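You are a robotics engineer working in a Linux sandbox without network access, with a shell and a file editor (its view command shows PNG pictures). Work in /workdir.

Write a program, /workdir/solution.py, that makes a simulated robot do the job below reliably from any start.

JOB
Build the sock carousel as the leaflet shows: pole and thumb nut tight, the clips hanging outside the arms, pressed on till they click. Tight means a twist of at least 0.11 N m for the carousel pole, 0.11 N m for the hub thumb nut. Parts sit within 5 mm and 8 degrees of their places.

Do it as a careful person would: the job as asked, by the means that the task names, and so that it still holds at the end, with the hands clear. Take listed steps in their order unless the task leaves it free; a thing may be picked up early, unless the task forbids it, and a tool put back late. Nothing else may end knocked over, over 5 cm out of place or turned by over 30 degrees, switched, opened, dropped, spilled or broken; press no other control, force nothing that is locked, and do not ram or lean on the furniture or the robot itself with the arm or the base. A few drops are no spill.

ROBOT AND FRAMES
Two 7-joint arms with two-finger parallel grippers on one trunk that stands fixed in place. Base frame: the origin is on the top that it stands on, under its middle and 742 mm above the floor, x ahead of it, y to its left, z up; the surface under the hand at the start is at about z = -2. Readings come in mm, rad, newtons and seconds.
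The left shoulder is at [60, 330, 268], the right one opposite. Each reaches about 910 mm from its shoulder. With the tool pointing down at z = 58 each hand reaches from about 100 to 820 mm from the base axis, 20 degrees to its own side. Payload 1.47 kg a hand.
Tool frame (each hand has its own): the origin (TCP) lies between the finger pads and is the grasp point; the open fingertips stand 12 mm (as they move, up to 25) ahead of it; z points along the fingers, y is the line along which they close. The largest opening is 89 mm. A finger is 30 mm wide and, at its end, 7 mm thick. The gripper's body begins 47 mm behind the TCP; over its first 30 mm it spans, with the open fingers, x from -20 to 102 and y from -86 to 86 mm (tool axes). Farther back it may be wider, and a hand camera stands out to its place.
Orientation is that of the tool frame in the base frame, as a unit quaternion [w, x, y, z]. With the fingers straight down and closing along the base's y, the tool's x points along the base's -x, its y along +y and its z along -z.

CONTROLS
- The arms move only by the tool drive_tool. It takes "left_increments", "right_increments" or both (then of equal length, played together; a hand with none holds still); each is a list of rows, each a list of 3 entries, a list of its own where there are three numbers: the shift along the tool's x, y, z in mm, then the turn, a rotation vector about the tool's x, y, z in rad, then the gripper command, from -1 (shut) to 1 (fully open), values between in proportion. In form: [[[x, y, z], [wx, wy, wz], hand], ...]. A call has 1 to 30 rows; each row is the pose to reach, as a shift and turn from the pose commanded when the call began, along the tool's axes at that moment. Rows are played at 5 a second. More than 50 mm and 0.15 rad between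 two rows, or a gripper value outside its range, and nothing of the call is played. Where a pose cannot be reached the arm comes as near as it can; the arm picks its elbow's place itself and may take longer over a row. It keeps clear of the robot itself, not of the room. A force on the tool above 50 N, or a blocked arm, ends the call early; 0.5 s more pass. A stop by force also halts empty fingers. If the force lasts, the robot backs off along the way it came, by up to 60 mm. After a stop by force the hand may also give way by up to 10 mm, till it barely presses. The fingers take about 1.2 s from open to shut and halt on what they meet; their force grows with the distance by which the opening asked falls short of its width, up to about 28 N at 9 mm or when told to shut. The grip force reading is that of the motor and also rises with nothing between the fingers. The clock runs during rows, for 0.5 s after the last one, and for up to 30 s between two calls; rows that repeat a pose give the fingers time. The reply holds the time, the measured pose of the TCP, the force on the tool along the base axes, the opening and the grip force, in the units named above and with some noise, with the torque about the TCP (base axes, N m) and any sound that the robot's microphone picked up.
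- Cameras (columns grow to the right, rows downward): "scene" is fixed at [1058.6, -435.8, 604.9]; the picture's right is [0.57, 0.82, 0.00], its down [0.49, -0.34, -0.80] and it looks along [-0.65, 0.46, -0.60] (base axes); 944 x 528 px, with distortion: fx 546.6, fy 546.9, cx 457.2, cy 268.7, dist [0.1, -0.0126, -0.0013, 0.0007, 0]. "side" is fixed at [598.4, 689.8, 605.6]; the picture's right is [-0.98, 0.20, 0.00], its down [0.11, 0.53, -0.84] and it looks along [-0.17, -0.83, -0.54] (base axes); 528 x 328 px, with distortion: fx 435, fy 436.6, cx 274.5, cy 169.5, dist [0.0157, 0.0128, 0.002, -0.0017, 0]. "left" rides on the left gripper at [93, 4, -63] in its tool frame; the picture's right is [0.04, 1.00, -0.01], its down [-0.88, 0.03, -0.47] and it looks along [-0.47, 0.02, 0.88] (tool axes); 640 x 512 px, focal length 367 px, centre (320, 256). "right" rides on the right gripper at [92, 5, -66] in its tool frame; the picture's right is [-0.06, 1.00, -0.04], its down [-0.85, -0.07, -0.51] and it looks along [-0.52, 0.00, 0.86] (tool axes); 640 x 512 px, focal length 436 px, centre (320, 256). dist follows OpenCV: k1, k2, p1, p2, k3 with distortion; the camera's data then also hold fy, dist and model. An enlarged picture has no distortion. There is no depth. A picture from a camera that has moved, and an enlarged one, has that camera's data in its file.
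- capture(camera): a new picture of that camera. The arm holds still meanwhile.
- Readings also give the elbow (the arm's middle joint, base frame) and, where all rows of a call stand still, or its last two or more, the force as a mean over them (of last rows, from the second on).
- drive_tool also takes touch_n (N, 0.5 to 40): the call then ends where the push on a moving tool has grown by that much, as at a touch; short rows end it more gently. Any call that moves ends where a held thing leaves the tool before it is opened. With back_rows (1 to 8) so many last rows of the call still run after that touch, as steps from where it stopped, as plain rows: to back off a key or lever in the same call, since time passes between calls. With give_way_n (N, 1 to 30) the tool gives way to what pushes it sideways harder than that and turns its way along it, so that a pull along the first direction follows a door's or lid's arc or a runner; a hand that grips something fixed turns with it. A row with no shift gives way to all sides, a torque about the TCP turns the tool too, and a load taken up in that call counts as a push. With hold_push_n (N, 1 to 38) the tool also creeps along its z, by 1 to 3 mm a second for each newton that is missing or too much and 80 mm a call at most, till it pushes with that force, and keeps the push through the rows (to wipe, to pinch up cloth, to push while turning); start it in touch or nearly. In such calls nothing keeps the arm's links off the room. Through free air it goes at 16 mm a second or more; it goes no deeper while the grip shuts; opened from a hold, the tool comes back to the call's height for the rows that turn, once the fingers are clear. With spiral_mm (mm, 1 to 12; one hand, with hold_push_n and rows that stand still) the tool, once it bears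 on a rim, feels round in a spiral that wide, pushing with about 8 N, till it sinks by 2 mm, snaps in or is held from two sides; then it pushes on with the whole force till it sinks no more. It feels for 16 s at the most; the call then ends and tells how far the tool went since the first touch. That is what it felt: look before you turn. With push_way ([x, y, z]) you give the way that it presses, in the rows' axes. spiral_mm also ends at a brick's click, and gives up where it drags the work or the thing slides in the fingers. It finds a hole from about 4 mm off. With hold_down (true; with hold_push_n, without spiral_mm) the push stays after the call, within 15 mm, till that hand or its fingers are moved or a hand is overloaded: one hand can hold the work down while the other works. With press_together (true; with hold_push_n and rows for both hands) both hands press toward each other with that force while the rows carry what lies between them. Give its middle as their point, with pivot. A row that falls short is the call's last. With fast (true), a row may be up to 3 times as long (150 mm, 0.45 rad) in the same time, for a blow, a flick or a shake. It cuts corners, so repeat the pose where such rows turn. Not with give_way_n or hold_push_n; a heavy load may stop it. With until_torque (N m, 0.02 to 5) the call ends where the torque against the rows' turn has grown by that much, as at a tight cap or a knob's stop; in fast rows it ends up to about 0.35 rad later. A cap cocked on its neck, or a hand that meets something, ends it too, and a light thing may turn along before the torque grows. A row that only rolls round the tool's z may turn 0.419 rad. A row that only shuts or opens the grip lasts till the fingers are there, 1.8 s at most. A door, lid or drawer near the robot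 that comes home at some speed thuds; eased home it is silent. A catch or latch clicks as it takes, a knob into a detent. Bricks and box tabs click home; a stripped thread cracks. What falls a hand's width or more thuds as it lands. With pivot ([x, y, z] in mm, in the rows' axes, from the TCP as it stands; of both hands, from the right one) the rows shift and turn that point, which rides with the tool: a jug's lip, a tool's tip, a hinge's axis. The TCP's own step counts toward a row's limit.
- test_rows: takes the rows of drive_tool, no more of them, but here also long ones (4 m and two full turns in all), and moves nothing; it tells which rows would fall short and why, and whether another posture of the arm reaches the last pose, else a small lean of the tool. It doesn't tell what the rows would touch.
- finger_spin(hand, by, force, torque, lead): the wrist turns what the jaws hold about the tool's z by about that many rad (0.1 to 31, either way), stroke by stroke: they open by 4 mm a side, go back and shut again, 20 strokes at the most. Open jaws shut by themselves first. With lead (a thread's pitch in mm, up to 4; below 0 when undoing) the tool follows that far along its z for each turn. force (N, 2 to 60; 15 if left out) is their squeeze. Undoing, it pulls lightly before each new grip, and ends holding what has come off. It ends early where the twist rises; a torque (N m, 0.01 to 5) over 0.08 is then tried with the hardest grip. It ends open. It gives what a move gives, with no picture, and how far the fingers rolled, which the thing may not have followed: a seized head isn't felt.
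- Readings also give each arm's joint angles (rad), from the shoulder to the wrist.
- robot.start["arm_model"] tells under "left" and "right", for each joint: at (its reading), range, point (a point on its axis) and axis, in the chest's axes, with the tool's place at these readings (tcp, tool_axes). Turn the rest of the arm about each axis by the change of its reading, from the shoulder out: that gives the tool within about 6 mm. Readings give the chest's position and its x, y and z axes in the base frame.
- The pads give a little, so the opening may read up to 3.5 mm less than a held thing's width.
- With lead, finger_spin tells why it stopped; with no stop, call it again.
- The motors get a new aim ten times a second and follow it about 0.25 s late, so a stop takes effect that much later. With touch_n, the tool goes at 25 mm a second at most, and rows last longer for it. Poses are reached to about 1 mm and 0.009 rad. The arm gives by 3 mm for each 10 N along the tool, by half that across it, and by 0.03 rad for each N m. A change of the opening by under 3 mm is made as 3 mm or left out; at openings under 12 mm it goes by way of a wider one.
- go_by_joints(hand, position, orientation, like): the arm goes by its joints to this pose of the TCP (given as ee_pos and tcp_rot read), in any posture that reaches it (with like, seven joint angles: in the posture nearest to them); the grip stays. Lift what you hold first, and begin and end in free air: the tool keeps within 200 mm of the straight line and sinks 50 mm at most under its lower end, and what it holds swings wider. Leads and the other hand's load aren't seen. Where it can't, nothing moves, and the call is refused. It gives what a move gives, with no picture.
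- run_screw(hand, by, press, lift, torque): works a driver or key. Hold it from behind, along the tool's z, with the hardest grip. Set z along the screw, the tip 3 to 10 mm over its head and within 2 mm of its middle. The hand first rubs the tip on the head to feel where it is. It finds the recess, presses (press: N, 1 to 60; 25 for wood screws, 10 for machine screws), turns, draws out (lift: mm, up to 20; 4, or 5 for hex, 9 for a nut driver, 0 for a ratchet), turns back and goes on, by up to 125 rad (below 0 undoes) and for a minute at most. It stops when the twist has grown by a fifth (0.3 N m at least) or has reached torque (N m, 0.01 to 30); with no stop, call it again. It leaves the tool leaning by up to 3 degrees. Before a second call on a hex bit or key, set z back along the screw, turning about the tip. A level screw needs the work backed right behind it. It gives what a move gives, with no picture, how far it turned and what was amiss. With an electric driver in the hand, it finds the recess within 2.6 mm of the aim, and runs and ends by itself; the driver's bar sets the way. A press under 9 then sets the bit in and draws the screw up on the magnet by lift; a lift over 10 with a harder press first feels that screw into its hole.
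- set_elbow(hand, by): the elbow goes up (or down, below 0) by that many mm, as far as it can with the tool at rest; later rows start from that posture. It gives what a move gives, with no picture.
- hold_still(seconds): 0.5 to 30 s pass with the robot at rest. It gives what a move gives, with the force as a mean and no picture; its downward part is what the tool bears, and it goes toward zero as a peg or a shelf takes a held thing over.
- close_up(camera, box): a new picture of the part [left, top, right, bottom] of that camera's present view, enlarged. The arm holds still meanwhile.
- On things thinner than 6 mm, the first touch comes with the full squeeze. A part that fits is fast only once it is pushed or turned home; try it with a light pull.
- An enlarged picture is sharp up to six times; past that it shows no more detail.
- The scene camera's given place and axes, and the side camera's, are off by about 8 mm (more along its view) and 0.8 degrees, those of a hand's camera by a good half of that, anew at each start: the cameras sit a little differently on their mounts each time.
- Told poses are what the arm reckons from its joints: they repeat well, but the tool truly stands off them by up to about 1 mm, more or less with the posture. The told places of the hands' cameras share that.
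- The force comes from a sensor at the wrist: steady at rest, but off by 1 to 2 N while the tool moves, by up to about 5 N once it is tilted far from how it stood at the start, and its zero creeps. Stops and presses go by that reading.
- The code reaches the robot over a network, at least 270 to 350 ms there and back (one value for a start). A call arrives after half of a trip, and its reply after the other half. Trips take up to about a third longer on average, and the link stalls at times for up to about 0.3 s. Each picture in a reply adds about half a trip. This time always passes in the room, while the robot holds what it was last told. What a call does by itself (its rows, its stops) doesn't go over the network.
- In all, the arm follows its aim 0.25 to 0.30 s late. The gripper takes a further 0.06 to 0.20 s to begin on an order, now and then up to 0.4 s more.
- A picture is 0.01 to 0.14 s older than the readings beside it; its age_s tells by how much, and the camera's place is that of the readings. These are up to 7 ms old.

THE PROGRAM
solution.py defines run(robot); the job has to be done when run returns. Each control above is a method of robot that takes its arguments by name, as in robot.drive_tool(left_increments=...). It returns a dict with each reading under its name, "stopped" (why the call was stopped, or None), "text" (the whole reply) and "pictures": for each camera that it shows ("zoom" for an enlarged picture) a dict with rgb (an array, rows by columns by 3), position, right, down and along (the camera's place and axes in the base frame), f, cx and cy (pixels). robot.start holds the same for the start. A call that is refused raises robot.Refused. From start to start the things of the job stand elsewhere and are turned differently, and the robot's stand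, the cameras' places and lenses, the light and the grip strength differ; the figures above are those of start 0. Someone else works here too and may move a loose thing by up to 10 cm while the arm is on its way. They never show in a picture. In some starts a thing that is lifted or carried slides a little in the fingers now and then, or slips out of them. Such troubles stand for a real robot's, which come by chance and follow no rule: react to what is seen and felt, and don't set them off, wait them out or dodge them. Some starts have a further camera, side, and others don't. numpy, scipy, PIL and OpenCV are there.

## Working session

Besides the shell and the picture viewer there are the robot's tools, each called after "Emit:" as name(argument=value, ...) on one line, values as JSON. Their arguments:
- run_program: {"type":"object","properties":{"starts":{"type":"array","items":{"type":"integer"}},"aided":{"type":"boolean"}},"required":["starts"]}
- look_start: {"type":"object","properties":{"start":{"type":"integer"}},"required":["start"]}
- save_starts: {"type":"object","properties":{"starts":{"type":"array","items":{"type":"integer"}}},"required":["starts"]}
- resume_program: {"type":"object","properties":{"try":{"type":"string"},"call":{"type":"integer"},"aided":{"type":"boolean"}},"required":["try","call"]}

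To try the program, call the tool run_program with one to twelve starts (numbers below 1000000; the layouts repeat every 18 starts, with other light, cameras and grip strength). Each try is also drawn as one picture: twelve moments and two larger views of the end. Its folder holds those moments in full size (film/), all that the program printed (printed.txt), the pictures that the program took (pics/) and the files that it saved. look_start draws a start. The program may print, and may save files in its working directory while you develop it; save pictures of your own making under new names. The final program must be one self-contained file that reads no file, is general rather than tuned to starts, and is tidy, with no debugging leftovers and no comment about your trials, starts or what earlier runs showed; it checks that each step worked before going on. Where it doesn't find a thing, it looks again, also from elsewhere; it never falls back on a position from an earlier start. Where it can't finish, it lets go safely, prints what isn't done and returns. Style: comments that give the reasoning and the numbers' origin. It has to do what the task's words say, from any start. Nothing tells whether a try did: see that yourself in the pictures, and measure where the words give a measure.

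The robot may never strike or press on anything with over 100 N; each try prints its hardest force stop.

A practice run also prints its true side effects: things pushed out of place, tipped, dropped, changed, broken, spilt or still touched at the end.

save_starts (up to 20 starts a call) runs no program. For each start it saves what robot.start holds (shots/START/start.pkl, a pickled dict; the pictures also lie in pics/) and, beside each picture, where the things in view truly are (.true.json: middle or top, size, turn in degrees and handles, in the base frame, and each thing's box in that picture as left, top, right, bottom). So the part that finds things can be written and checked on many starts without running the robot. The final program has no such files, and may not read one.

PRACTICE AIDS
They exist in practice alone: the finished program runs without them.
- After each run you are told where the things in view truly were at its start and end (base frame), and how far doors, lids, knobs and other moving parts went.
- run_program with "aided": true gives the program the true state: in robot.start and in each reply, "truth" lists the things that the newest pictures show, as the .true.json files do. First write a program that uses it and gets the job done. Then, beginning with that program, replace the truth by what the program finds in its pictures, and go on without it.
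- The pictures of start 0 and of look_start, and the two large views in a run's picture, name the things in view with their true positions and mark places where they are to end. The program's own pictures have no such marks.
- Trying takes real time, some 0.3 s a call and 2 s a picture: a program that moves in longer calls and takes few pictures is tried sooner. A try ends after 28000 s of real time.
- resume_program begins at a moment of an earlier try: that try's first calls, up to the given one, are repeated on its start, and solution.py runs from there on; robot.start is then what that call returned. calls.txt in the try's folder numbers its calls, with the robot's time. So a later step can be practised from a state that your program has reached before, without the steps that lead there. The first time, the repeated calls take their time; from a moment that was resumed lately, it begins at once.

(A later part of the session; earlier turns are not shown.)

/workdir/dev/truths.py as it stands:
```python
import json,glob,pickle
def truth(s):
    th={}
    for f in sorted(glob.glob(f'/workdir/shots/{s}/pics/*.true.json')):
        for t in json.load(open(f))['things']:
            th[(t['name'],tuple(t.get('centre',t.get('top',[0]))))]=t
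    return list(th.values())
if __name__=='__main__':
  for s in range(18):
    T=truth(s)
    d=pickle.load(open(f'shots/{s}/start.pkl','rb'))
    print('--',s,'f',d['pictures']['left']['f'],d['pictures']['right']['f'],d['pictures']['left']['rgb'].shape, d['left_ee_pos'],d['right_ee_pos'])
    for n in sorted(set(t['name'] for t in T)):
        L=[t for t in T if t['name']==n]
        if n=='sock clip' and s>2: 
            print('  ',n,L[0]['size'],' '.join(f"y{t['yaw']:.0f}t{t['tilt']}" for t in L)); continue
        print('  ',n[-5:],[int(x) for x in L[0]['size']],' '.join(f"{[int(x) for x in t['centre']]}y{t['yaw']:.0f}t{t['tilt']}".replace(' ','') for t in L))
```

```bash
cd /workdir && cat src/e_fit.py src/f_parts.py src/g_scene.py
```

```text
# --------------------------------------------------------------------------
# Matching the edges of a shape to the edges in pictures.
# --------------------------------------------------------------------------

class Shape:
    """Solids with sample points every pitch mm along their edges. colour tells, from 0 to 1,
    how well pixel colours suit the thing."""

    def __init__(self, solids, pitch, colour=None):
        self.solids, self.colour = solids, colour
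        self.bulk = [s for s in solids if not s.hole]
        rows = [row for k, s in enumerate(solids) for row in self.edge_samples(k, s, pitch)]
        self.core, self.along, self.face_a, self.face_b, self.radius, self.flank, self.owner = (
            np.array(column) for column in zip(*rows))
        self.rim = np.array([solids[k].hole for k in self.owner])
        low, high = np.min([s.low for s in self.bulk], 0), np.max([s.high for s in self.bulk], 0)
        self.middle, self.size = (low + high) / 2, norm(high - low)

    @staticmethod
    def edge_samples(owner, s, pitch):
        """Rows: the centre of the rounding, the edge's direction, the normals of its two faces,
        the rounding's radius, which flank of a cylinder it is (0 for a true edge), and its solid."""
        def spread(length, least):
            n = max(least, int(round(length / pitch)))
            return (np.arange(n) + 0.5) / n * 2 - 1

        core, inward, rows = s.half - s.fillet, -1 if s.hole else 1, []
        if s.round:
            for angle, end in itertools.product(np.pi * spread(2 * np.pi * s.half[0], 16), (-1, 1)):
                out = heading(angle)
                rows.append((out * core[0] + EZ * end * core[2], np.cross(EZ, out), EZ * end, out * inward, s.fillet, 0))
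            for t, flank in itertools.product(spread(2 * core[2], 3), () if s.hole else (-1, 1)):
                rows.append((EZ * t * core[2], EZ, EX, EY, s.half[0], flank))
        else:
            E = np.eye(3)
            for i, j, k in ((0, 2, 1), (1, 2, 0)) if s.hole else ((0, 2, 1), (1, 2, 0), (2, 0, 1)):
                for t, a, b in itertools.product(spread(2 * core[i], 4), (-1, 1), (-1, 1)):
                    rows.append(((E[i] * t * 0.95 + E[j] * a + E[k] * b) * core, E[i], E[j] * a, E[k] * b * inward,
                                 s.fillet, 0))
        R = s.T[:3, :3]
        return [(apply(s.T, c), R @ t, R @ a, R @ b, r, flank, owner) for c, t, a, b, r, flank in rows]

    def contour(self, eye):
        """Where each sample shows as an edge from the eye, the way out of the solid there,
        whether it faces the eye, and whether it is a silhouette and not a crease."""
        sight = unit(eye - self.core)
        a, b = (self.face_a * sight).sum(1) > 0, (self.face_b * sight).sum(1) > 0
        side, corner = unit(np.cross(self.along, sight)), (self.face_a + self.face_b) * np.sqrt(0.5)
        side *= np.where(self.flank != 0, self.flank, np.sign((side * corner).sum(1)))[:, None]
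        silhouette = (a != b) | (self.flank != 0)
        facing = np.where(self.rim, (self.face_a * sight).sum(1) > 0.15, a | b | silhouette)
        return self.core + self.radius[:, None] * np.where(silhouette[:, None], side, corner), side, facing, silhouette

    def visible(self, view, T, others=()):
        """Indices of the samples that show in the view, and which of them border on the background."""
        eye = np.linalg.solve(T[:3, :3], view.eye - T[:3, 3])
        points, side, facing, silhouette = self.contour(eye)
        index = np.flatnonzero(facing)
        for k, s in enumerate(self.solids):
            if not s.hole:
                index = index[~s.hides(points[index], eye, -0.1 - 0.3 * s.fillet) | (self.owner[index] == k)]
        if len(index):
            index = index[view.shows(apply(T, points[index]), others, 3)]
        beside = points[index] + 0.8 * side[index]
        behind = beside + unit(beside - eye) * self.size
        return index, silhouette[index] & ~self.rim[index] & ~hidden(behind, eye, self.bulk)


class Edges:
    """The picture's edges that lie within reach (mm) of a shape's edges, with the shape at T."""

    def __init__(self, view, shape, T, reach, visible):
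        self.index, self.outer = visible
        points, side, _, _ = shape.contour(np.linalg.solve(T[:3, :3], view.eye - T[:3, 3]))
        self.points = points[self.index]
        self.pixels = view.project(apply(T, self.points))
        along = unit(view.project(apply(T, self.points + 0.1 * shape.along[self.index])) - self.pixels)
        outward = view.project(apply(T, self.points + 0.1 * side[self.index])) - self.pixels
        self.normal = along[:, ::-1] * (1, -1)
        self.normal *= np.where((self.normal * outward).sum(1) < 0, -1, 1)[:, None]
        self.scale = view.px_per_mm(apply(T, self.points.mean(0)))
        self.reach = max(reach * self.scale, 1.2)
        level = int(max(0, np.ceil(np.log2(self.reach / 7))))
        count = int(self.reach * 1.5 / 2 ** level) + 4
        across = np.arange(-count, count + 1) * 2.0 ** level
        line = self.pixels[:, None] + across[:, None] * self.normal[:, None]
        left, mid, right = (view.sample(line + t * 2 ** level * along[:, None], level) for t in (-1.5, 0, 1.5))
        colour = (left + mid + right) / 3
        # Contrast is taken relative to the brightness, so that edges in shadow count too.
        light = colour[:, 1:-1].mean(-1) + 60
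        step = norm(colour[:, 2:] - colour[:, :-2]) / light
        slant = norm(right - left)[:, 1:-1] / (1.5 * light)
        before, peak, after = step[:, :-2], step[:, 1:-1], step[:, 2:]
        worth = np.sqrt(np.maximum(peak - 1.2 * slant[:, 1:-1] - 0.012, 0)) * ((peak >= before) & (peak > after))
        sharp = worth.copy()
        if shape.colour is not None:
            suits = shape.colour(colour[self.outer])
            worth[self.outer] *= (0.15 + suits[:, :-4]) * (1.4 - suits[:, 4:])
        at = across[2:-2] + 2 ** level * 0.5 * (before - after) / np.minimum(before - 2 * peak + after, -1e-6)
        worth *= np.exp(-np.minimum((at / self.reach) ** 2, 20))
        best = np.arange(len(worth)), worth.argmax(1)
        self.found = worth[best] > 1e-3
        self.offset = np.where(self.found, at[best], 0)
        self.strength = np.minimum(sharp[best] / 0.25, 1) * self.found

    def weights(self):
        return self.strength * np.where(self.outer, 1.0, 0.5) / (1 + (self.offset / (0.45 * self.reach)) ** 2) ** 2


def align(terms, sigma, reaches, others=(), slack=None):
    """Finds the parameters x, about zero within sigma, that lay the shapes' edges on the pictures'.
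    A term is (view, shape, place), where place(x) is the shape's pose as that view sees it.
    Each of the reaches (mm) is one round, from coarse to fine. slack maps views to how far (mm)
    their cameras may stand off their told places; those cameras are moved to where they fit."""
    slack = slack or {}
    n, loose = len(sigma), list(slack)
    sigma = np.concatenate([sigma, np.repeat([slack[view] for view in loose], 3)])
    x, steps, visible = np.zeros(len(sigma)), np.diag(sigma[:n] * 1e-3), {}
    for count, reach in enumerate(reaches):
        H, g = np.diag(sigma ** -2.0), -x / sigma ** 2
        for k, (view, shape, place) in enumerate(terms):
            T = place(x[:n])
            if count % 3 == 0:
                visible[k] = shape.visible(view, T, others[k] if isinstance(others, dict) else others)
            if len(visible[k][0]) < 4:
                continue
            edges = Edges(view, shape, T, reach, visible[k])
            moved, used = [place(x[:n] + step) for step in steps], list(range(n))
            if view in slack:
                moved += [shift(*-axis * slack[view] * 1e-3) @ T for axis in np.eye(3)]
                used += [n + 3 * loose.index(view) + i for i in range(3)]
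            moved = np.array(moved)
            pixels = view.project(edges.points @ moved[:, :3, :3].transpose(0, 2, 1) + moved[:, None, :3, 3])
            J = ((pixels - edges.pixels) * edges.normal).sum(-1) / (sigma[used, None] * 1e-3)
            weighted = J * edges.weights() / edges.reach ** 2
            H[np.ix_(used, used)] += weighted @ J.T
            g[used] += weighted @ edges.offset
        change = np.linalg.solve(H, g)
        x += change
        for view, move in zip(loose, change[n:].reshape(-1, 3)):
            view.T = shift(*move) @ view.T
    return x[:n]


def about(T, pivot):
    """The function that moves the pose T by six parameters, turning it round its point pivot."""
    there, back = T @ shift(*pivot), shift(*-np.asarray(pivot, float))
    return lambda x: nudged(there, x) @ back


def narrowing(first, last):
    rounds = max(2, int(np.ceil(np.log(first / last) / np.log(1.45))) + 1)
    return [first, *np.geomspace(first, last, rounds)]


def fit(views, shape, T, first=3.0, last=0.4, sigma=(10, 10, 10, 0.3, 0.3, 0.3), others=()):
    """The pose near T, up to about first mm off, at which the shape fits the views."""
    place = about(T, shape.middle)
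    return place(align([(view, shape, place) for view in views], sigma, narrowing(first, last), others))


def support(views, shape, T, within=0.5, others=()):
    """The share of the shape's visible edges that the pictures bear out, from 0 to 1."""
    met, total = 0.0, 8.0
    for view in views:
        visible = shape.visible(view, T, others)
        if len(visible[0]) >= 4:
            edges = Edges(view, shape, T, within, visible)
            weight = np.where(edges.outer | shape.rim[edges.index], 1.0, 0.4)
            met += (weight * edges.strength * (np.abs(edges.offset) < edges.reach)).sum()
            total += weight.sum()
    return met / total


# --------------------------------------------------------------------------
# The parts. Sizes are measured from close pictures of a full-size kit; each
# kit has one scale for all of them, which is measured anew at the start.
# --------------------------------------------------------------------------

def ramp(x, low, high):
    return np.clip((x - low) / (high - low), 0, 1)


def teal(rgb):
    r, g, b = np.moveaxis(rgb + 6.0, -1, 0)
    return ramp(g / r, 1.2, 1.5) * ramp(b / g, 0.5, 0.65) * ramp(b / g, 1.3, 1.15)


def orange(rgb):
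    r, g, b = np.moveaxis(rgb + 6.0, -1, 0)
    return ramp(r / g, 1.55, 1.85)


def pale(rgb):
    return ramp((rgb.min(-1) + 6.0) / (rgb.max(-1) + 6.0), 0.55, 0.75) * ramp(rgb.mean(-1), 30, 220)


def dark(rgb):
    return ramp(rgb.max(-1), 130, 70) * ramp((rgb.min(-1) + 12.0) / (rgb.max(-1) + 12.0), 0.4, 0.65)


Grasp = namedtuple("Grasp", "T width cost")


class Kind:
    """A kind of part, in its own frame: z is up when it is fitted, and the origin is where it seats.
    round_ says that its turn about z does not matter. Each of the pinches is a box between two
    faces that the pads may close on, along the box's y."""

    def __init__(self, name, scale, solids, colour, pinches, round_=False, unseen=(), pitch=2.0):
        self.name, self.round = name, round_
        self.shape = Shape([s.scaled(scale) for s in solids], pitch, colour)
        self.solids = self.shape.bulk + [s.scaled(scale) for s in unseen]
        self.balls = np.vstack([Solid(s.T, np.maximum(s.half, 4), s.round).balls(10) for s in self.solids])
        rows = sorted((row for pinch, cost in pinches for row in self.grasps_on(pinch.scaled(scale), cost)),
                      key=lambda row: row[2])
        self.grasps = [Grasp(*row) for row in rows]

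    def twins(self, T):
        """The poses that are as good as T."""
        return [T @ turn(EZ, angle) for angle in np.arange(0, 360 if self.round else 1, 22.5) * DEG]

    def grasps_on(self, pinch, cost):
        """Rows of (tool pose, width, cost). Good grasps have much of the pads on the part,
        come from above, and lie near the line along which the part is pushed home."""
        width, half = 2 * pinch.half[1], pinch.half
        tip = tip_reach(width)
        face = np.array(list(itertools.product(np.linspace(-1, 1, 21), [0], np.linspace(-1, 1, 21)))) * half
        gripper = np.vstack([s.balls(12) for s in finger_solids(width + 2) + palm_solids(shift(z=-500))])
        sites = [np.linspace(-1, 1, int(h / 9) + 1) * (h - 12) if h > 20 else [0] for h in half[::2]]
        rows = []
        for x, z, angle, depth, aside, flip in itertools.product(
                *sites, np.arange(0, 181 if self.round else 360, 15) * DEG, (2, 3.5, 6, 10, 16), (0, -9, 9), (0, np.pi)):
            tool = shift(x, 0, z) @ turn(EY, angle + np.pi) @ shift(aside, 0, depth - tip) @ turn(EZ, flip)
            p = apply(inv(tool), face)
            touching = face[(np.abs(p[:, 0]) < 14) & (p[:, 2] < tip - 1) & (p[:, 2] > tip - 34)]
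            if len(touching) and min(np.ptp(touching[:, ::2], axis=0) / np.minimum(2 * half[::2], 12)) > 0.55:
                tool, touching = pinch.T @ tool, apply(pinch.T, touching)
                lever, spread = norm(touching.mean(0)[:2]), norm(touching - touching.mean(0)).mean()
                area = len(touching) / len(face) * 4 * half[0] * half[2]
                slant = np.arccos(np.clip(-tool[2, 2], -1, 1))
                rows.append((tool, width, cost + lever / 60 + 1.5 / spread + 3 / np.sqrt(area) + 0.4 * slant
                             + 0.01 * abs(aside) + 0.005 * depth))
        free = room(carried(gripper, [row[0] for row in rows]), self.solids, 2) > 0
        return [row for row, ok in zip(rows, free) if ok]


def hub_solids():
    sockets = [box((13.85, 22.15), 8.3, (5, 20), hole=True).placed(turn(EZ, k * np.pi / 3)) for k in range(6)]
    return [rod(56, (0, 20)), rod(8.4, (0, 20), hole=True), *sockets]


def base_solids():
    return [rod(136, (0, 10.75), 2.3), rod(28, (15.7, 15.8)), rod(24, (24.8, 25.8)), rod(8, (25, 38.9)),
            rod(6, (39.4, 39.9))]


def make_kinds(scale):
    return {kind.name: kind for kind in (
        Kind("pole", scale, [rod(18, (0, 168), 0.5), rod(7.8, (167, 223), 0.7)], None,
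             [(box(4, 18, (30, 167)), 0)], round_=True, pitch=3.0),
        Kind("hub", scale, hub_solids(), orange, [(box(4, 56, (0, 20)), 0)], round_=True),
        Kind("arm", scale, [box((-4, 95), 12, (0, 10), 1.1), box(8, 8, (-15, 1), 0.3),
                            box((85.5, 90.5), 5, (9, 17), 0.3)], pale,
             [(box((4, 94), 12, (0, 10)), 0), (box((10, 82), 10, 12).placed(shift(z=5) @ turn(EX, np.pi / 2)), 0)]),
        Kind("cover", scale, [rod(56, (0, 3.45), 0.8), rod(22, (2.5, 11.2), 0.5), rod(8.4, (0, 11.2), hole=True)],
             orange, [(box(4, 22, (3.5, 11.2)), 0), (box(4, 56, (0, 3.45)), 0)], round_=True),
        Kind("nut", scale, [rod(30, (4.3, 15), 0.8), rod(20, (0, 5.3), 0.3), rod(9, (0, 15), hole=True)],
             dark, [(box(4, 30, (4.3, 15)), 0)], round_=True),
        Kind("clip", scale, [box((-7, 23), 14, (8.3, 13), 0.8), box(14, 14, (0, 9.3), 0.5),
                             box((9.4, 13.1), 12.2, (-30, 9.3), 0.4), box((18.4, 22.2), 12.2, (-30, 9.3), 0.4)], teal,
             [(box(14, 30, (0, 13)).placed(shift(8) @ turn(EZ, np.pi / 2)), 0), (box((-7, 15), 14, (0, 13)), 0.2)],
             unseen=[box((11, 21), 12, (-44, -30))]))}


class Part:
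    """One part: loose, in a hand, or fitted to the carousel."""

    def __init__(self, kind, T):
        self.kind, self.T, self.state = kind, T, "loose"

    @property
    def middle(self):
        return apply(self.T, self.kind.shape.middle)

    def solids(self):
        return placed(self.kind.solids, self.T)


# --------------------------------------------------------------------------
# What stands where.
# --------------------------------------------------------------------------

def board_solids():
    """The work board round the base's centre, x toward the pole: the board, the arms' two rails,
    the clips' rail, and the pole's two rests."""
    solids = [box((-352, 360), (-110.5, 149.5), (-10, 0)), box((-311.5, -289.5), (-96, 133), (0, 18)),
              box((-223, -213), (-96, 133), (0, 18)), box((107, 336), (-48.5, -32.7), (0, 46))]
    for x in (149, 257):
        solids += placed([box(8, 40, (0, 8)), box(8, (9.5, 15.5), (0, 18.5)), box(8, (-15.5, -9.5), (0, 18.5))],
                         shift(x, 111))
    return solids


def leaflet_solid():
    """The leaflet's plate, from the middle of its lower edge, leaning toward +y."""
    return box(423, (0, 303), (-1.5, 0)).placed(turn(EX, 61.5 * DEG))


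class Scene:
    def __init__(self):
        self.scale, self.kinds, self.base = 1.0, None, None
        self.fixtures, self.parts = [], []

    def furnish(self, leaflet):
        self.table = self.base[2, 3] - 10 * self.scale
        board = board_solids() + [rod(136, (0, 12)), rod(70, (0, 15)), rod(27, (0, 26)), rod(8, (0, 40))]
        self.fixtures = [box(4000, 4000, (self.table - 200, self.table)), rod(120, (-50, 1200)),
                         *placed([s.scaled(self.scale) for s in board], self.base),
                         *placed([leaflet_solid(), box(423, (0, 150), (0, 3))], leaflet)]

    def solids(self, without=()):
        return self.fixtures + [s for part in self.parts if part.state != "held" and part not in without
                                for s in part.solids()]

    def loose(self, name):
        return [part for part in self.parts if part.kind.name == name and part.state == "loose"]
```

```bash
cd /workdir && cat src/h_hand.py src/i_grasp.py
```

```text
# --------------------------------------------------------------------------
# Moving a hand.
# --------------------------------------------------------------------------

class Trouble(Exception):
    """A step did not work out; the caller may look again and retry."""


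class Hand:
    """One arm with its gripper and camera. load is the part that it holds, at hold in the tool frame."""

    def __init__(self, robot, name, scene):
        self.robot, self.name, self.scene, self.other = robot, name, scene, None
        start = robot.start
        self.chain = Chain(start["arm_model"][name], pose(np.array(start["chest axes"]).T, start["chest position"]))
        self.read(start)
        self.take_aim()
        first = View(start["pictures"][name], name)
        self.mount, self.fix = inv(self.T) @ first.told, np.eye(4)
        self.f, self.centre, self.size = first.f, first.centre, first.size
        self.grip, self.load, self.hold, self.held_gap = 1.0, None, None, 0.0
        self.random, self.known_balls = np.random.default_rng(0), {}

    # ---- readings

    def read(self, reply):
        if self.name + "_ee_pos" in reply:
            w, x, y, z = reply[self.name + "_tcp_rot"]
            self.T = pose(Rotation.from_quat([x, y, z, w]).as_matrix(), reply[self.name + "_ee_pos"])
            self.q, self.gap = np.array(reply[self.name + "_joint angles"]), reply[self.name + "_finger_gap"]
            self.force = np.array(reply[self.name + "_contact_force"])
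            self.torque = np.array(reply[self.name + "_torque"])

    def call(self, control, **arguments):
        reply = getattr(self.robot, control)(**arguments)
        self.read(reply)
        self.other.read(reply)
        return reply

    # ---- shape

    def solids(self, T=None, gap=None):
        gripper = finger_solids(self.gap if gap is None else gap) + palm_solids(self.mount @ self.fix)
        return placed(gripper, self.T if T is None else T)

    def balls(self, gap, fine=False):
        """The gripper as balls in the tool frame: few and large for travelling, or fine for grasping."""
        key = round(gap), fine
        if key not in self.known_balls:
            solids = self.solids(np.eye(4), key[0])
            if fine:
                tips = [box(31, (s * key[0] / 2, s * (key[0] / 2 + 7)), tip_reach(key[0]) - np.array([2, 0]))
                        for s in (-1, 1)]
                balls = [s.balls(12) for s in solids] + [s.balls(1, 5) for s in tips]
            else:
                balls = [Solid(s.T, np.maximum(s.half, 8) + 1).balls(22, 1.7) for s in solids]
            self.known_balls[key] = np.vstack(balls)
        return self.known_balls[key]

    def travel_balls(self):
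        balls = self.balls(self.gap)
        return balls if self.load is None else np.vstack([balls, carried(self.load.kind.balls, [self.hold])[0]])

    def whole_body(self, q=None, tool=None):
        q = self.q if q is None else q
        return np.concatenate([self.chain.balls(q), carried(self.travel_balls() if tool is None else tool,
                                                            self.chain.tcp(q))], 1)

    def clearance(self, Q, solids, tool=None, other=None, arm_only=False):
        """The least room that each posture leaves to the solids, to the other arm and to the arm itself."""
        Q = np.atleast_2d(Q)
        arm = self.chain.balls(Q)
        tool = carried(self.travel_balls() if tool is None else tool, self.chain.tcp(Q))
        joints = LINK_BALLS[:, 0]
        moving, outer = arm[:, joints >= 2], np.concatenate([arm[:, joints >= 6], tool], 1)
        other = self.other.whole_body() if other is None else other
        least = [room(moving, solids, 40), room_between(outer, arm[:, joints <= 3]),
                 room_between(tool, arm[:, (joints == 4) | (joints == 5)]) + 10, room_between(moving, other)]
        if not arm_only:
            least += [room(tool, solids, 40), room_between(tool, other)]
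        return np.min(least, 0)

    # ---- travelling by the joints

    def plan(self, goal, margin=18.0):
        """Postures that lead to the goal in straight joint moves, clear of everything; or None."""
        solids, tool, other = self.scene.solids(), self.travel_balls(), self.other.whole_body()
        ends = np.array([self.q, goal])
        at_ends, end_places = self.clearance(ends, solids, tool, other), self.chain.tcp(ends)[:, :3, 3]

        def headway(a, b):
            """The share of the move from a to b that is free."""
            # The weights are about how far (mm) a radian of each joint moves the hand.
            count = int(np.abs(b - a) @ (650, 650, 450, 500, 280, 280, 110) / 30) + 3
            Q = np.linspace(a, b, count)
            for first in range(0, count, 12):
                some = Q[first:first + 12]
                # Near a cramped start or goal the room may be as small as it is there.
                away = norm(self.chain.tcp(some)[:, None, :3, 3] - end_places)
                short = self.clearance(some, solids, tool, other) < np.minimum(margin, (at_ends - 2 + 0.06 * away).min(1))
                if short.any():
                    return (first + short.argmax() - 1) / count
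            return 1.0

        def straightened(path):
            kept = [0]
            while kept[-1] < len(path) - 1:
                later = range(len(path) - 1, kept[-1] + 1, -1)
                kept.append(next((k for k in later if headway(path[kept[-1]], path[k]) == 1), kept[-1] + 1))
            return [path[k] for k in kept[1:]]

        if headway(*ends) == 1:
            return [goal]
        # Grow a tree from each end until they see each other: first by backing out and rising, then at random.
        trees = [[[q]] for q in ends]
        for attempt in range(400):
            side = attempt % 2
            branch = trees[side][-1 if attempt < 8 else -self.random.integers(min(len(trees[side]), 6) + 1)]
            q, good = branch[-1], True
            if attempt < 8 or attempt % 6 < 4:
                scatter = self.random.normal(0, attempt >= 8, 6)
                T = shift(*50 * scatter[:3] + 70 * EZ) @ self.chain.tcp(q)[0] @ pose(rot(0.15 * scatter[3:]), -30 * EZ)
                (q,), (good,) = self.chain.solve(T, [q])
            else:
                towards = self.rest_posture() if attempt % 4 < 2 else trees[1 - side][-1][-1]
                q = q + (towards - q) * self.random.uniform(0, 1, 7) + self.random.normal(0, 0.2, 7)
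                q = np.clip(q, self.chain.lo + 0.15, self.chain.hi - 0.15)
            share = headway(branch[-1], q) if good and q[3] > 0.62 else 0
            if share < 0.3:
                continue
            q = q if share == 1 else branch[-1] + 0.8 * share * (q - branch[-1])
            trees[side].append(branch + [q])
            for opposite in trees[1 - side][-1:] + sorted(trees[1 - side][:-1], key=lambda b: norm(b[-1] - q))[:1]:
                if headway(q, opposite[-1]) == 1:
                    path = branch + [q] + opposite[::-1]
                    return straightened(path[::-1] if side else path)
        return None

    def joint_move(self, q, splits=3):
        """One straight joint move; in halves where the robot would refuse it whole."""
        way = self.chain.tcp(np.linspace(self.q, q, 9))
        places = way[:, :3, 3]
        # The robot allows 200 mm off the straight line and 50 mm under the lower end.
        wide = norm(places - np.linspace(places[0], places[-1], 9)).max() > 160
        if not splits or not (wide or places[[0, -1], 2].min() - places[:, 2].min() > 35):
            x, y, z, w = Rotation.from_matrix(way[-1, :3, :3]).as_quat().tolist()
            try:
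                reply = self.call("go_by_joints", hand=self.name, position=places[-1].tolist(),
                                  orientation=[w, x, y, z], like=q.tolist())
                self.take_aim()
                return not reply["stopped"] and np.abs(self.q - q).max() < 0.8
            except self.robot.Refused:
                if not splits:
                    return False
        return self.joint_move((self.q + q) / 2, splits - 1) and self.joint_move(q, splits - 1)

    def go(self, q):
        """Travels to the posture; tells whether it got there."""
        for margin in (18.0, 32.0):
            path = self.plan(q, margin)
            if path is None:
                return False
            if all(self.joint_move(step) for step in path):
                return True
        return False

    def effort(self, q):
        return self.chain.strain(q) + np.abs(q - self.q) @ (0.15, 0.15, 0.15, 0.15, 0.15, 0.15, 0.06)

    def reachable(self, poses, margin=20.0, other=None):
        """(index, posture) for each way to stand freely at one of the tool poses, least effort first."""
        ways = [(k, q) for k, some in enumerate(self.chain.postures(poses)) for q in some]
        if ways:
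            free = self.clearance([q for _, q in ways], self.scene.solids(), other=other) > margin
            ways = [way for way, ok in zip(ways, free) if ok]
        return sorted(ways, key=lambda way: self.effort(way[1]))

    def rest_posture(self):
        """Folded up high and swung to its own side, out of the other arm's way and of the cameras'."""
        return np.array([-0.45, -0.45, 0.0, 1.85, 0.0, 1.7, np.clip(self.q[6], -2.6, 2.6)])

    def rest(self):
        return np.abs(self.q - self.rest_posture())[:6].max() < 0.3 or self.go(self.rest_posture())

    # ---- straight moves and the grip

    def drive(self, rows, **options):
        return self.call("drive_tool", **{self.name + "_increments": rows}, **options)

    def still(self, count=1):
        return self.drive([[[0, 0, 0], [0, 0, 0], self.grip]] * count)

    def take_aim(self):
        self.aim, self.aims_seen = self.T, 1

    def slide(self, T, step=30.0, bearing=False, **options):
        """Commands the tool straight to T, step mm a row. With bearing it presses on something,
        so that it is bound to stand off the commanded pose."""
        distance, angle = apart(self.aim, T)
        count = int(np.clip(np.ceil(max(distance / step, angle / 0.13)), 1, 30))
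        D = inv(self.aim) @ T
        reply = self.drive([[(D[:3, 3] * k / count).tolist(), (rotvec(D[:3, :3]) * k / count).tolist(), self.grip]
                            for k in range(1, count + 1)], **options)
        if reply["stopped"] or (not bearing and apart(T, self.T)[0] > 2.5):
            self.take_aim()
        elif bearing:
            self.aim = T
        else:
            # Each move ends a few tenths off at random, so the commanded pose is averaged and not chased.
            self.aims_seen = min(self.aims_seen + 1, 5)
            self.aim = between(T, self.T, 1 / self.aims_seen)
        return reply

    def jaws(self, gap):
        self.grip = float(np.clip(2 * gap / FULL_GAP - 1, -1, 1))
        return self.still()

    # ---- the camera

    def view(self, picture):
        blockers = self.solids()[:10] + self.other.solids()
        return View(picture, self.name, self.fix, blockers)

    def snap(self, point=None, radius=None):
        """A picture; with a point and a radius, enlarged to show just that ball."""
        if point is not None:
            p = apply(inv(self.T @ self.mount @ self.fix), point)
            scale = self.f / max(p[2], 30.0)
            area = zoom_box(p[:2] * scale + self.centre, radius * scale * norm(p) / max(p[2], 30.0), self.size)
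            if area:
                return self.view(self.robot.close_up(camera=self.name, box=area)["pictures"]["zoom"])
        return self.view(self.robot.capture(camera=self.name)["pictures"][self.name])

    def viewing_poses(self, point, way, distance, rolls=8):
        """Tool poses that put the camera that far from the point along way. The point comes
        a little above the picture's middle, since the fingers fill its lower part."""
        camera = frame(point + way * distance, -way, EY)
        return [camera @ turn(EZ, roll) @ turn(EX, -0.1) @ inv(self.mount @ self.fix)
                for roll in np.arange(rolls) * 2 * np.pi / rolls]

    def look(self, point, ways, distance, radius=None):
        """Looks at the point from the first of the directions that the arm can take; or None."""
        for way in ways:
            for _, q in self.reachable(self.viewing_poses(point, way, distance))[:2]:
                if self.go(q):
                    return self.snap(None if radius is None else point, radius)
        return None


def zoom_box(pixel, radius, size):
    """The part of a picture round a pixel for close_up, or None where there is little to gain."""
    half = size / size.min() * max(radius, size.min() / 12)
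    if half[0] > 0.45 * size[0]:
        return None
    pixel = np.clip(pixel, half, size - half)
    return [int(round(v)) for v in (*(pixel - half), *(pixel + half))]


# --------------------------------------------------------------------------
# Choosing grasps.
# --------------------------------------------------------------------------

PLAY = 9.0      # the jaws stand this much wider than a part when they come and go
BACK = 40.0     # and they come and go straight along the fingers for this far

Station = namedtuple("Station", "cost hand grasp tool q target")


def stations(hand, grasps, poses, solids, lift, play=PLAY):
    """For each grasp: the best way for the hand to hold a part that is at one of the poses, or None.
    The open fingers must come and go freely, and the arm must be able to raise the part by lift."""
    best = [None] * len(grasps)
    if not grasps:
        return best
    tools = (np.array(poses)[None] @ np.array([g.T for g in grasps])[:, None]).reshape(-1, 4, 4)
    gaps = np.repeat([g.width + play for g in grasps], len(poses))
    # The wrist lies 247 mm behind the TCP and reaches 720 mm from the shoulder at the most.
    index = np.flatnonzero(norm(tools[:, :3, 3] - 247 * tools[:, :3, 2] - hand.chain.shoulder) < 720)
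    free = np.full(len(tools), 6.0)
    for back, fine in ((0, False), (0, True), (BACK / 3, True), (BACK, True)):
        for gap in np.unique(gaps[index]):
            some = index[gaps[index] == gap]
            balls = hand.balls(gap, True)[::1 if fine else 9]
            free[some] = np.minimum(free[some], room(carried(balls, tools[some] @ shift(z=-back)), solids, 6))
        index = index[free[index] > 1.0]
    ways = [(k, q) for k, some in zip(index, hand.chain.postures(tools[index]) if len(index) else ()) for q in some]
    if not ways:
        return best
    index, Q = (np.array(column) for column in zip(*ways))
    parked = hand.other.whole_body(hand.other.rest_posture())
    good = hand.clearance(Q, solids, hand.balls(40), parked, arm_only=True) > 12
    for away in (tools[index] @ shift(z=-BACK), shift(z=lift) @ tools[index]):
        beside, reached = hand.chain.solve(away, Q)
        good &= reached & (np.abs(beside - Q).max(1) < 0.7)
        good &= hand.clearance(beside, solids, hand.balls(40), parked, arm_only=True) > 12
    for k, q in zip(index[good], Q[good]):
        row, target = divmod(k, len(poses))
        cost = 0.6 / free[k] + hand.chain.strain(q)
        if best[row] is None or cost < best[row].cost:
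            best[row] = Station(cost, hand, grasps[row], tools[k], q, target)
    return best


def direct(hand, part, goals, solids, lift, play=PLAY):
    """The best grasp with which one hand can take the part and set it at one of the goals; or None."""
    kind, found = part.kind, []
    size = 12 if kind.round else 60
    for first in range(0, len(kind.grasps), size):
        batch = kind.grasps[first:first + size]
        # Even the easiest two stations add about 0.4 to a grasp's own cost.
        if found and (batch[0].cost + 0.4 > min(found)[0] or len(found) > 60):
            break
        picks = [s for s in stations(hand, batch, kind.twins(part.T), solids, 50, play) if s]
        for pick, put in zip(picks, stations(hand, [s.grasp for s in picks], goals, solids, lift)):
            if put:
                found.append((pick.grasp.cost + pick.cost + put.cost, len(found), pick))
    return min(found)[2] if found else None
```

```bash
cd /workdir && cat exp/base2.py exp/base3.py exp/e14.py dev/lib.py dev/dims.py
```

```text
import pickle,time
np.set_printoptions(precision=2,suppress=True,linewidth=160)
def truth(r,name): return [t for t in r['truth'] if t['name']==name]
def pack(v): return dict(rgb=v.rgb,position=v.told[:3,3],along=v.told[:3,2],right=v.told[:3,0],f=v.f,cx=v.centre[0],cy=v.centre[1],camera=v.camera,T=v.T,blockers=[(s.T,s.half,s.round) for s in v.blockers])
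def say(tag,h,r):
    t=r['text']; extra=[l for l in t.split('\n') if not any(l.startswith(k) for k in ('left_','right_','chest','t:','truth','right joints','left joints','stopped')) and len(l)<400 and l.strip()]
    print(tag,'z',h.T[:3,3],'F',h.force,'M',h.torque,'gap',h.gap,'|',r['stopped'],extra)
def setup(robot,FIX=None):
    sc=Scene(); sc.scale=0.9415; sc.kinds=make_kinds(sc.scale)
    sc.base=shift(527.6,-251.7,5.2)@turn(EZ,6*DEG); sc.furnish(shift(595.7,-61.2,-4.5))
    R=Hand(robot,'right',sc); L=Hand(robot,'left',sc); R.other=L; L.other=R
    R.fix=FIX16
    return sc,R,L
def parts_from_truth(sc,tr):
    names={'arm hub':'hub','hub cover':'cover','carousel arm':'arm','carousel pole':'pole','hub thumb nut':'nut','sock clip':'clip'}
    for t in tr:
        k=sc.kinds[names[t['name']]]
        sc.parts.append(Part(k,shift(*t['centre'])@turn(EZ,t['yaw']*DEG)@turn(EX,(t['tilt']>60)*np.pi/2)@shift(*-k.shape.middle)))
LOG=[]
def measure(h,shape,T,specs,sigma=(10,10,10,.3,.3,.3),rad=None,tag=''):
    V=[h.look(apply(T,shape.middle),[heading(a*DEG,e*DEG)],d,rad or shape.size/2+6) for a,e,d in specs]; V=[v for v in V if v]
    T=fit(V,shape,T,3,.35,sigma); print('meas',tag,len(V),T[:3,3],T[:3,2],'%.2f'%support(V,shape,T))
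    for v in V: LOG.append((tag,h.T,T,pack(v)))
    return T
def take(h,part,st):
    sc=h.scene
    h.jaws(st.grasp.width+PLAY)
    (q,),_=h.chain.solve(st.tool@shift(z=-BACK),[st.q])
    assert h.go(q)
    h.settle(st.tool@shift(z=-20)); r=h.slide(st.tool,10,touch_n=6); h.settle(st.tool)
    say('shut',h,h.jaws(0)); h.load=part; part.state='held'; h.hold=inv(h.T)@part.T
    say('lift',h,h.slide(shift(z=50)@h.T,15))
def inhand(h,tag,point=None,rad=None):
    sh=h.load.kind.shape; T=h.T@h.hold
    v=h.snap(apply(T,sh.middle if point is None else point),rad or sh.size/2+6); T2=fit([v],sh,T,2,.35,(1,1,1,.03,.03,.03)); D=inv(T)@T2
    print('inhand',D[:3,3],rotvec(D[:3,:3])/DEG,'%.2f'%support([v],sh,T2)); LOG.append((tag,h.T,T2,pack(v)))
    return inv(h.T)@T2
def hover(h,goals,lift):
    sc=h.scene
    st,=stations(h,[Grasp(inv(h.hold),h.gap,0)],goals,sc.solids(),lift+30)
    (q,),_=h.chain.solve(shift(z=lift+30)@st.tool,[st.q]); assert h.go(q)
    h.settle(shift(z=lift)@st.tool); return goals[st.target]
def let_go(h):
    p=h.load; p.T=h.T@h.hold; p.state='fitted'; h.load=None
    say('open',h,h.jaws(h.gap+PLAY+1)); h.slide(h.T@shift(z=-BACK),15)
FIX16=np.array([[0.9999959275932837, -0.0028075659721640703, -0.0005122208117376376, -0.5741310495179798], [0.0028043367777500086, 0.9999768494077372, -0.006199705139165149, -2.3832554765491656], [0.0005296150347086475, 0.006198243451783616, 0.9999806504558113, 5.475806121365988], [0.0, 0.0, 0.0, 1.0]])
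START16={'stopped': None, 't': 0.0, 'left_ee_pos': [462.1, 25.4, 344.1], 'left_tcp_rot': [0.0, 0.0, 1.0, 0.0], 'left_contact_force': [0.0, 0.0, 0.0], 'left_torque': [0.0, 0.0, 0.0], 'left_finger_gap': 88.9, 'left_grasp_force': 0.0, 'left_joint angles': [0.471, 0.093, 0.188, 1.599, -0.017, 1.45, -2.48], 'left_elbow': [125.8, 284.8, 554.9], 'right_ee_pos': [387.3, -469.9, 355.3], 'right_tcp_rot': [0.001, 0.0, 1.0, -0.001], 'right_contact_force': [0.0, 0.0, 0.0], 'right_torque': [0.0, 0.0, 0.0], 'right_finger_gap': 88.9, 'right_grasp_force': 0.0, 'right_joint angles': [-1.121, -0.499, 0.538, 2.07, 0.248, 1.51, 2.487], 'right_elbow': [40.0, -228.0, 547.1], 'chest position': [-0.0, 0.0, 268.0], 'chest axes': [[1.0, -0.0003, 0.0], [0.0003, 1.0, 0.0], [0.0, 0.0, 1.0]], 'pictures': {'scene': {'position': [1088.2, -494.3, 789.9], 'right': [0.3674, 0.9301, 0.0], 'down': [0.6793, -0.2683, -0.683], 'along': [-0.6353, 0.2509, -0.7304], 'f': 549.1, 'cx': 481.0, 'cy': 264.0, 'fy': 550.3, 'dist': [0.0515, -0.0178, 0.0002, 0.0003, 0.0], 'model': 'radial', 'age_s': 0.037}, 'right': {'position': [294.8, -466.1, 415.7], 'right': [-0.0233, 0.9998, -0.0012], 'down': [0.8586, 0.0206, 0.5123], 'along': [0.5121, 0.0109, -0.8588], 'f': 442.1, 'cx': 320.0, 'cy': 256.0, 'age_s': 0.026}, 'left': {'position': [367.9, 22.2, 407.4], 'right': [0.1106, 0.9939, -0.0034], 'down': [0.8898, -0.0975, 0.4457], 'along': [0.4427, -0.0523, -0.8951], 'f': 367.8, 'cx': 320.0, 'cy': 256.0, 'age_s': 0.039}, 'side': {'position': [1767.4, -755.1, 1073.2], 'right': [0.3591, 0.9333, 0.0], 'down': [0.5302, -0.204, -0.8229], 'along': [-0.7681, 0.2955, -0.5681], 'f': 443.8, 'cx': 272.2, 'cy': 173.7, 'fy': 444.6, 'dist': [-0.0046, 0.0011, -0.0013, -0.0, 0.0], 'model': 'radial', 'age_s': 0.043}}, 'arm_model': {'left': {'at':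 [0.47194, 0.09338, 0.18797, 1.59925, -0.01745, 1.45089, -2.48081], 'range': [[-3.05433, 3.05433], [-2.02458, 2.05949], [-3.05433, 3.05433], [-0.05236, 3.15905], [-3.05433, 3.05433], [-1.65806, 3.10669], [-3.05433, 3.05433]], 'point': [[60.0, 330.0, 0.0], [60.0, 330.0, 0.0], [84.3, 317.6, 291.8], [125.6, 285.5, 287.0], [402.1, 72.1, 322.9], [402.1, 72.1, 322.9], [462.1, 25.4, 225.8]], 'axis': [[0.0, 0.0, -1.0], [0.4546, 0.8907, 0.0], [-0.083, 0.0424, -0.9956], [0.6123, 0.7904, -0.0174], [-0.7836, 0.6096, 0.1198], [0.6141, 0.7893, -0.0001], [0.0003, -0.0001, 1.0]], 'slides': [False, False, False, False, False, False, False], 'tcp': [462.1, 25.4, 76.0], 'tool_axes': [[-1.0, 0.0004, 0.0003], [0.0004, 1.0, 0.0001], [-0.0003, 0.0001, -1.0]]}, 'right': {'at': [-1.12137, -0.49969, 0.53704, 2.06944, 0.24784, 1.51023, 2.48762], 'range': [[-3.05433, 3.05433], [-2.02458, 2.05949], [-3.05433, 3.05433], [-0.05236, 3.15905], [-3.05433, 3.05433], [-1.65806, 3.10669], [-3.05433, 3.05433]], 'point': [[60.0, -330.0, 0.0], [60.0, -330.0, 0.0], [-1.0, -203.6, 257.2], [40.4, -227.5, 278.8], [326.7, -423.2, 333.9], [326.7, -423.2, 333.9], [387.2, -469.7, 237.0]], 'axis': [[0.0, 0.0, 1.0], [0.9007, 0.4345, 0.0], [-0.2082, 0.4315, 0.8777], [0.5787, 0.7778, -0.2451], [0.792, -0.6077, -0.0583], [0.6087, 0.7934, -0.0003], [0.0016, -0.0016, -1.0]], 'slides': [False, False, False, False, False, False, False], 'tcp': [387.4, -469.9, 87.2], 'tool_axes': [[-1.0, 0.0004, -0.0016], [0.0004, 1.0, -0.0016], [0.0016, -0.0016, -1.0]]}}}

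def resume(robot):
    for p in START16['pictures'].values(): p['rgb']=np.zeros((512,640,3),np.uint8)
    robot.start=START16; sc,R,L=setup(robot); R.call('hold_still',seconds=.5); R.take_aim(); L.take_aim(); R.grip=2*R.gap/89-1
    parts_from_truth(sc,robot.capture(camera='scene')['truth']); return sc,R,L
def tell(robot,name):
    print('   TRUE',[(t['centre'],t['yaw'],t['tilt']) for t in truth(robot.capture(camera='scene'),name) if t['centre'][2]>100])
def mate(h,goals,entry,tag,push=6):
    g=hover(h,goals,entry+8); h.hold=inhand(h,tag+'hover'); h.settle(shift(z=entry+4)@g@inv(h.hold))
    def H(): return (h.T@h.hold)[:3,3]-g[:3,3]
    h.still(2); f=h.force
    for k in range(3):
        r=h.slide(shift(z=-3-H()[2])@h.T,1.5,touch_n=push); print(tag,'touch',H(),h.force-f,bool(r['stopped']),sounds(r))
        if H()[2]<1 or h.force[2]-f[2]>4: break
    return g,H,f
def sounds(r): return [l for l in r['text'].split('\n') if 'sound' in l or 'click' in l]
def fixed_zoom(robot,cam,point,rad):
    v=View(dict(START16['pictures'][cam],rgb=np.zeros(SIZES[cam],np.uint8)),cam)
    return View(robot.close_up(camera=cam,box=zoom_box(v.project(point),rad*v.px_per_mm(point),v.size))['pictures']['zoom'],cam)
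def step_to(h,T):
    rows=h.rows(T,3.); r=h.drive(rows+rows[-1:]*2); return r,np.array(r[h.name+'_mean force'])
def feel(h,g,entry,limit=3.,step=1.5,most=30):
    H=lambda: (h.T@h.hold)[:3,3]-g[:3,3]
    tool=g@inv(h.hold); off=np.zeros(2)
    for z in (entry+6,entry+4,entry+2.5,entry+1.2):
        r,f0=step_to(h,shift(z=z)@tool); print(' app',H()@g[:3,:3],end='')
    print(); z=entry+1.2; tries=[(0.7,0),(-.7,0),(0,.7),(0,-.7),(1.4,0),(-1.4,0)]; stuck=0
    for k in range(most):
        r,f=step_to(h,shift(*off,H()[2]-step)@tool); F=h.force-f0
        print('  ',H()@g[:3,:3],F@g[:3,:3],sounds(r))
        if F[2]>limit:
            if H()[2]<1.2: break
            if H()[2]>entry-2 and tries:
                off=g[:2,:2]@tries.pop(0); print('   retry')
                for z in (entry+3,entry+1.2): step_to(h,shift(*off,z)@tool)
                continue
            stuck+=1
            if F[2]>12: break
        if H()[2]<entry-1: off=H()[:2]+0.1*F[:2]
    return H,f0
SIZES={'scene': (528, 944, 3), 'right': (512, 640, 3), 'left': (512, 640, 3), 'side': (328, 528, 3)}

def settle(h,T): h.slide(T,15)
Hand.settle=settle
def push(h,tool,f0,most,inward=np.zeros(3),step=2.5,n=30,floor=-3):
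    for k in range(n):
        F=h.force-f0; side=F+inward*F[2]; side[2]=0
        r=h.slide(shift(*(0.25*side-step*EZ))@h.aim,bearing=True); F=h.force-f0; D=h.T[:3,3]-tool[:3,3]
        extra={k:v for k,v in r.items() if k not in('text','truth','pictures','t','stopped') and not k.startswith(('left','right','chest'))}
        print('  ',D,F,extra or '',r['stopped'] or '')
        if F[2]>most or D[2]<floor or extra: break
    h.slide(h.T,5,bearing=True); print('  unl',h.T[:3,3]-tool[:3,3],h.force-f0)
def run(robot):
    sc=Scene(); sc.fixtures=[box(4000,4000,(-200,5)),rod(120,(-50,1200)),box((170,2000),4000,(0,280))]
    R=Hand(robot,'right',sc); L=Hand(robot,'left',sc); R.other=L; L.other=R
    p=truth(robot.start,'carousel pole'); log=[]
    print(L.rest(),end=' ')
    for X,az,el,d in (((500,-350),150,75,580),((480,-30),240,70,580),((300,-250),0,72,560),((700,-200),200,60,600),((300,150),290,62,600),((450,-550),100,68,560)):
        v=R.look(np.array([*X,0.]),[heading(az*DEG,el*DEG)],d); print(v is not None,end=' ')
        if v: log.append(('over',R.T,R.q,pack(v)))
    R.rest(); tr={}
    for cam in ('scene','side'):
        if cam in robot.start['pictures']:
            r=robot.capture(camera=cam); log.append((cam,R.T,R.q,pack(View(r['pictures'][cam],cam))))
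            for t in r['truth']+robot.start['truth']: tr[t['name'],tuple(np.round(np.array(t['centre'])/6))]=t
    pickle.dump((list(tr.values()),None,log),open('log.pkl','wb'))
import glob,pickle,sys,os,json,time
os.chdir('/workdir')
for f in sorted(glob.glob('/workdir/src/*_*.py')): exec(compile(open(f).read(),f,'exec'))
from truths import truth as true_things
np.set_printoptions(precision=2,suppress=True,linewidth=180)
def start_of(s): return pickle.load(open(f'/workdir/shots/{s}/start.pkl','rb'))
def tile(ims,cols,out='dev/m1.png',w=None):
    if w: ims=[cv2.resize(i,(w,int(i.shape[0]*w/i.shape[1])),interpolation=cv2.INTER_AREA if w<i.shape[1] else cv2.INTER_CUBIC) for i in ims]
    h=max(i.shape[0] for i in ims); w=max(i.shape[1] for i in ims)
    M=np.zeros((h*((len(ims)+cols-1)//cols),w*cols,3),np.uint8)
    for k,i in enumerate(ims):
        if i.ndim==2: i=np.dstack([i]*3)
        M[(k//cols)*h:(k//cols)*h+i.shape[0],(k%cols)*w:(k%cols)*w+i.shape[1]]=i
    cv2.imwrite(out,M[...,::-1])
def label(im,t,at=(4,16),col=(255,0,0),s=.5): cv2.putText(im,str(t),(int(at[0]),int(at[1])),cv2.FONT_HERSHEY_SIMPLEX,s,col,1,cv2.LINE_AA); return im
def unpack(p,fix=None):
    v=View(p,p['camera'],fix,[Solid(*b) for b in p['blockers']])
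    if fix is None: v.T=p['T']
    return v
def draw(view,shape,T,im=None,S=1.0,others=(),col=None,within=0.4):
    if im is None: im=cv2.resize(view.rgb,None,fx=S,fy=S,interpolation=cv2.INTER_CUBIC)
    vis=shape.visible(view,T,others)
    if len(vis[0])<4: return im
    e=Edges(view,shape,T,within,vis)
    for p,ok in zip((e.pixels+.5)*S-.5,(e.strength>.3)&(np.abs(e.offset)<e.reach)):
        cv2.circle(im,(int(p[0]*16),int(p[1]*16)),18,col or ((0,255,0) if ok else (255,0,255)),-1,cv2.LINE_AA,4)
    return im
from lib import *
def fitdims(views,make,d0,T,pitch,first=2.0,last=0.25,colour=None,sig=None,others=(),rounds=4):
    """views: list of lists (one per instance); T: list of poses"""
    names=list(d0); d=np.array([d0[n] for n in names],float); dd=d.copy(); T=[t.copy() for t in T]
    sd=np.array([(sig or {}).get(n,1.0) for n in names]); n=len(d); N0=n+6*len(T); allv=list({id(v):v for vs in views for v in vs}.values()); N=N0+3*len(allv); off=np.zeros(3*len(allv))
    for reach in narrowing(first,last)+[last]*rounds:
        sh=Shape(make(**dict(zip(names,d))),pitch,colour)
        shs=[]
        for i in range(n):
            for h in (1e-3,-1e-3):
                s2=Shape(make(**dict(zip(names,d+np.eye(n)[i]*h))),pitch,colour)
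                if len(s2.core)==len(sh.core): break
            shs.append((s2,h))
        H=np.diag(np.r_[sd**-2.,np.tile([.01]*3+[10]*3,len(T)),np.full(N-N0,16.)]); g=np.r_[-(d-dd)/sd**2,np.zeros(N0-n),-off*16]; res=[]
        for k,(vs,Tk) in enumerate(zip(views,T)):
            for v in vs:
                vis=sh.visible(v,Tk,others)
                if len(vis[0])<4: continue
                e=Edges(v,sh,Tk,reach,vis); J=np.zeros((N,len(e.index))); eye=np.linalg.solve(Tk[:3,:3],v.eye-Tk[:3,3])
                for i,(s2,h) in enumerate(shs): J[i]=((v.project(apply(Tk,s2.contour(eye)[0][e.index]))-e.pixels)*e.normal).sum(1)/h
                for i in range(6): J[n+6*k+i]=((v.project(apply(nudged(Tk,np.eye(6)[i]*1e-4),e.points))-e.pixels)*e.normal).sum(1)/1e-4
                for i in range(3): J[N0+3*allv.index(v)+i]=((v.project(apply(Tk,e.points)-np.eye(3)[i]*1e-4)-e.pixels)*e.normal).sum(1)/1e-4
                J[:n]=np.clip(J[:n],-3*e.scale,3*e.scale)
                w=J*e.weights()/e.reach**2; H+=w@J.T; g+=w@e.offset; res.append(np.abs(e.offset[e.found])/e.scale)
        x=np.linalg.solve(H,g); d+=x[:n]; off+=x[N0:]; [setattr(v,'T',shift(*m)@v.T) for v,m in zip(allv,x[N0:].reshape(-1,3))]; T=[nudged(t,x[n+6*k:n+6*k+6]) for k,t in enumerate(T)]
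    err=np.sqrt(np.diag(np.linalg.inv(H)))
    print(' '.join(f'{a}={b:.2f}'+('?' if c>.3 else '') for a,b,c in zip(names,d,err)),'| med res %.3f'%np.median(np.concatenate(res)),[round(support(vs,sh,t),2) for vs,t in zip(views,T)])
    return dict(zip(names,d)),T,sh
def hubm(D,H,r,w,bore):
    return [rod(D,(0,H)),rod(bore,(0,H),hole=True)]+[box((r-w/2,r+w/2),w,(H-14,H),hole=True).placed(turn(EZ,k*np.pi/3)) for k in range(6)]
def calib(views,sh,T,verbose=True):
    def term(v): return v,sh,lambda x: v.T@inv(nudged(v.told,x[6:12]))@nudged(T,x[:6])@np.diag([1+x[12]]*3+[1])
    x=align([term(v) for v in views],[10,10,10,.01,.01,.3,5,5,5,.01,.01,.01,.04],[8,8]+narrowing(8,.25)+[.25]*3)
    fix=nudged(np.eye(4),x[6:12]); T=nudged(T,x[:6])@np.diag([1+x[12]]*3+[1])
    for v in views: v.T=v.told@fix
    if verbose: print('fix',x[6:9],x[9:12]/DEG,'scale %.4f'%x[12],T[:3,3],'tilt',x[3:5]/DEG)
    return fix,T
def load(s,run='011'):
    tr,B,log=pickle.load(open(f'runs/{run}_start{s}/log.pkl','rb'))
    get=lambda t,fix=None:[unpack(l[3],fix) for l in log if l[0]==t]
    return tr,B,get
if __name__=='__main__':
  for s in (16,3):
    tr,B,get=load(s); h=[t for t in tr if t['name']=='arm hub'][0]
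    T=shift(*h['centre'])@turn(EZ,h['yaw']*DEG)@shift(z=-9.5)
    V=get('hub'); d=dict(D=54,H=19.3,r=17.3,w=8.3,bore=8.2)
    sh=Shape(hubm(**d),2.0)
    best=[]
    for a in (0,30):
        for v in V: v.T=v.told
        fix,T1=calib(V,sh,T@turn(EZ,a*DEG)); best.append((support(V,sh,T1),a,fix,T1))
    _,a,fix,T1=max(best); print(h['centre'],[b[0] for b in best])
    for it in range(2):
        for v in V: v.T=v.told@fix
        sc=norm(T1[:3,0]); T1[:3,:3]/=sc
        d,(T1,),sh=fitdims([V],hubm,{k:x*sc for k,x in d.items()},[T1],2.0,1.0)
        fix,T1=calib(V,sh,T1)
    for v in V:
        x=align([(v,sh,lambda x: v.T@shift(*x)@inv(v.T)@T1)],[1,1,1],[.5,.3,.2,.2]); print(x,round(support([v],sh,T1),2),end=' ')
    print()
    pickle.dump((fix,d,T1),open(f'dev/cal{s}.pkl','wb'))
  tile([draw(v,sh,T1) for v in V[:3]],3)
```

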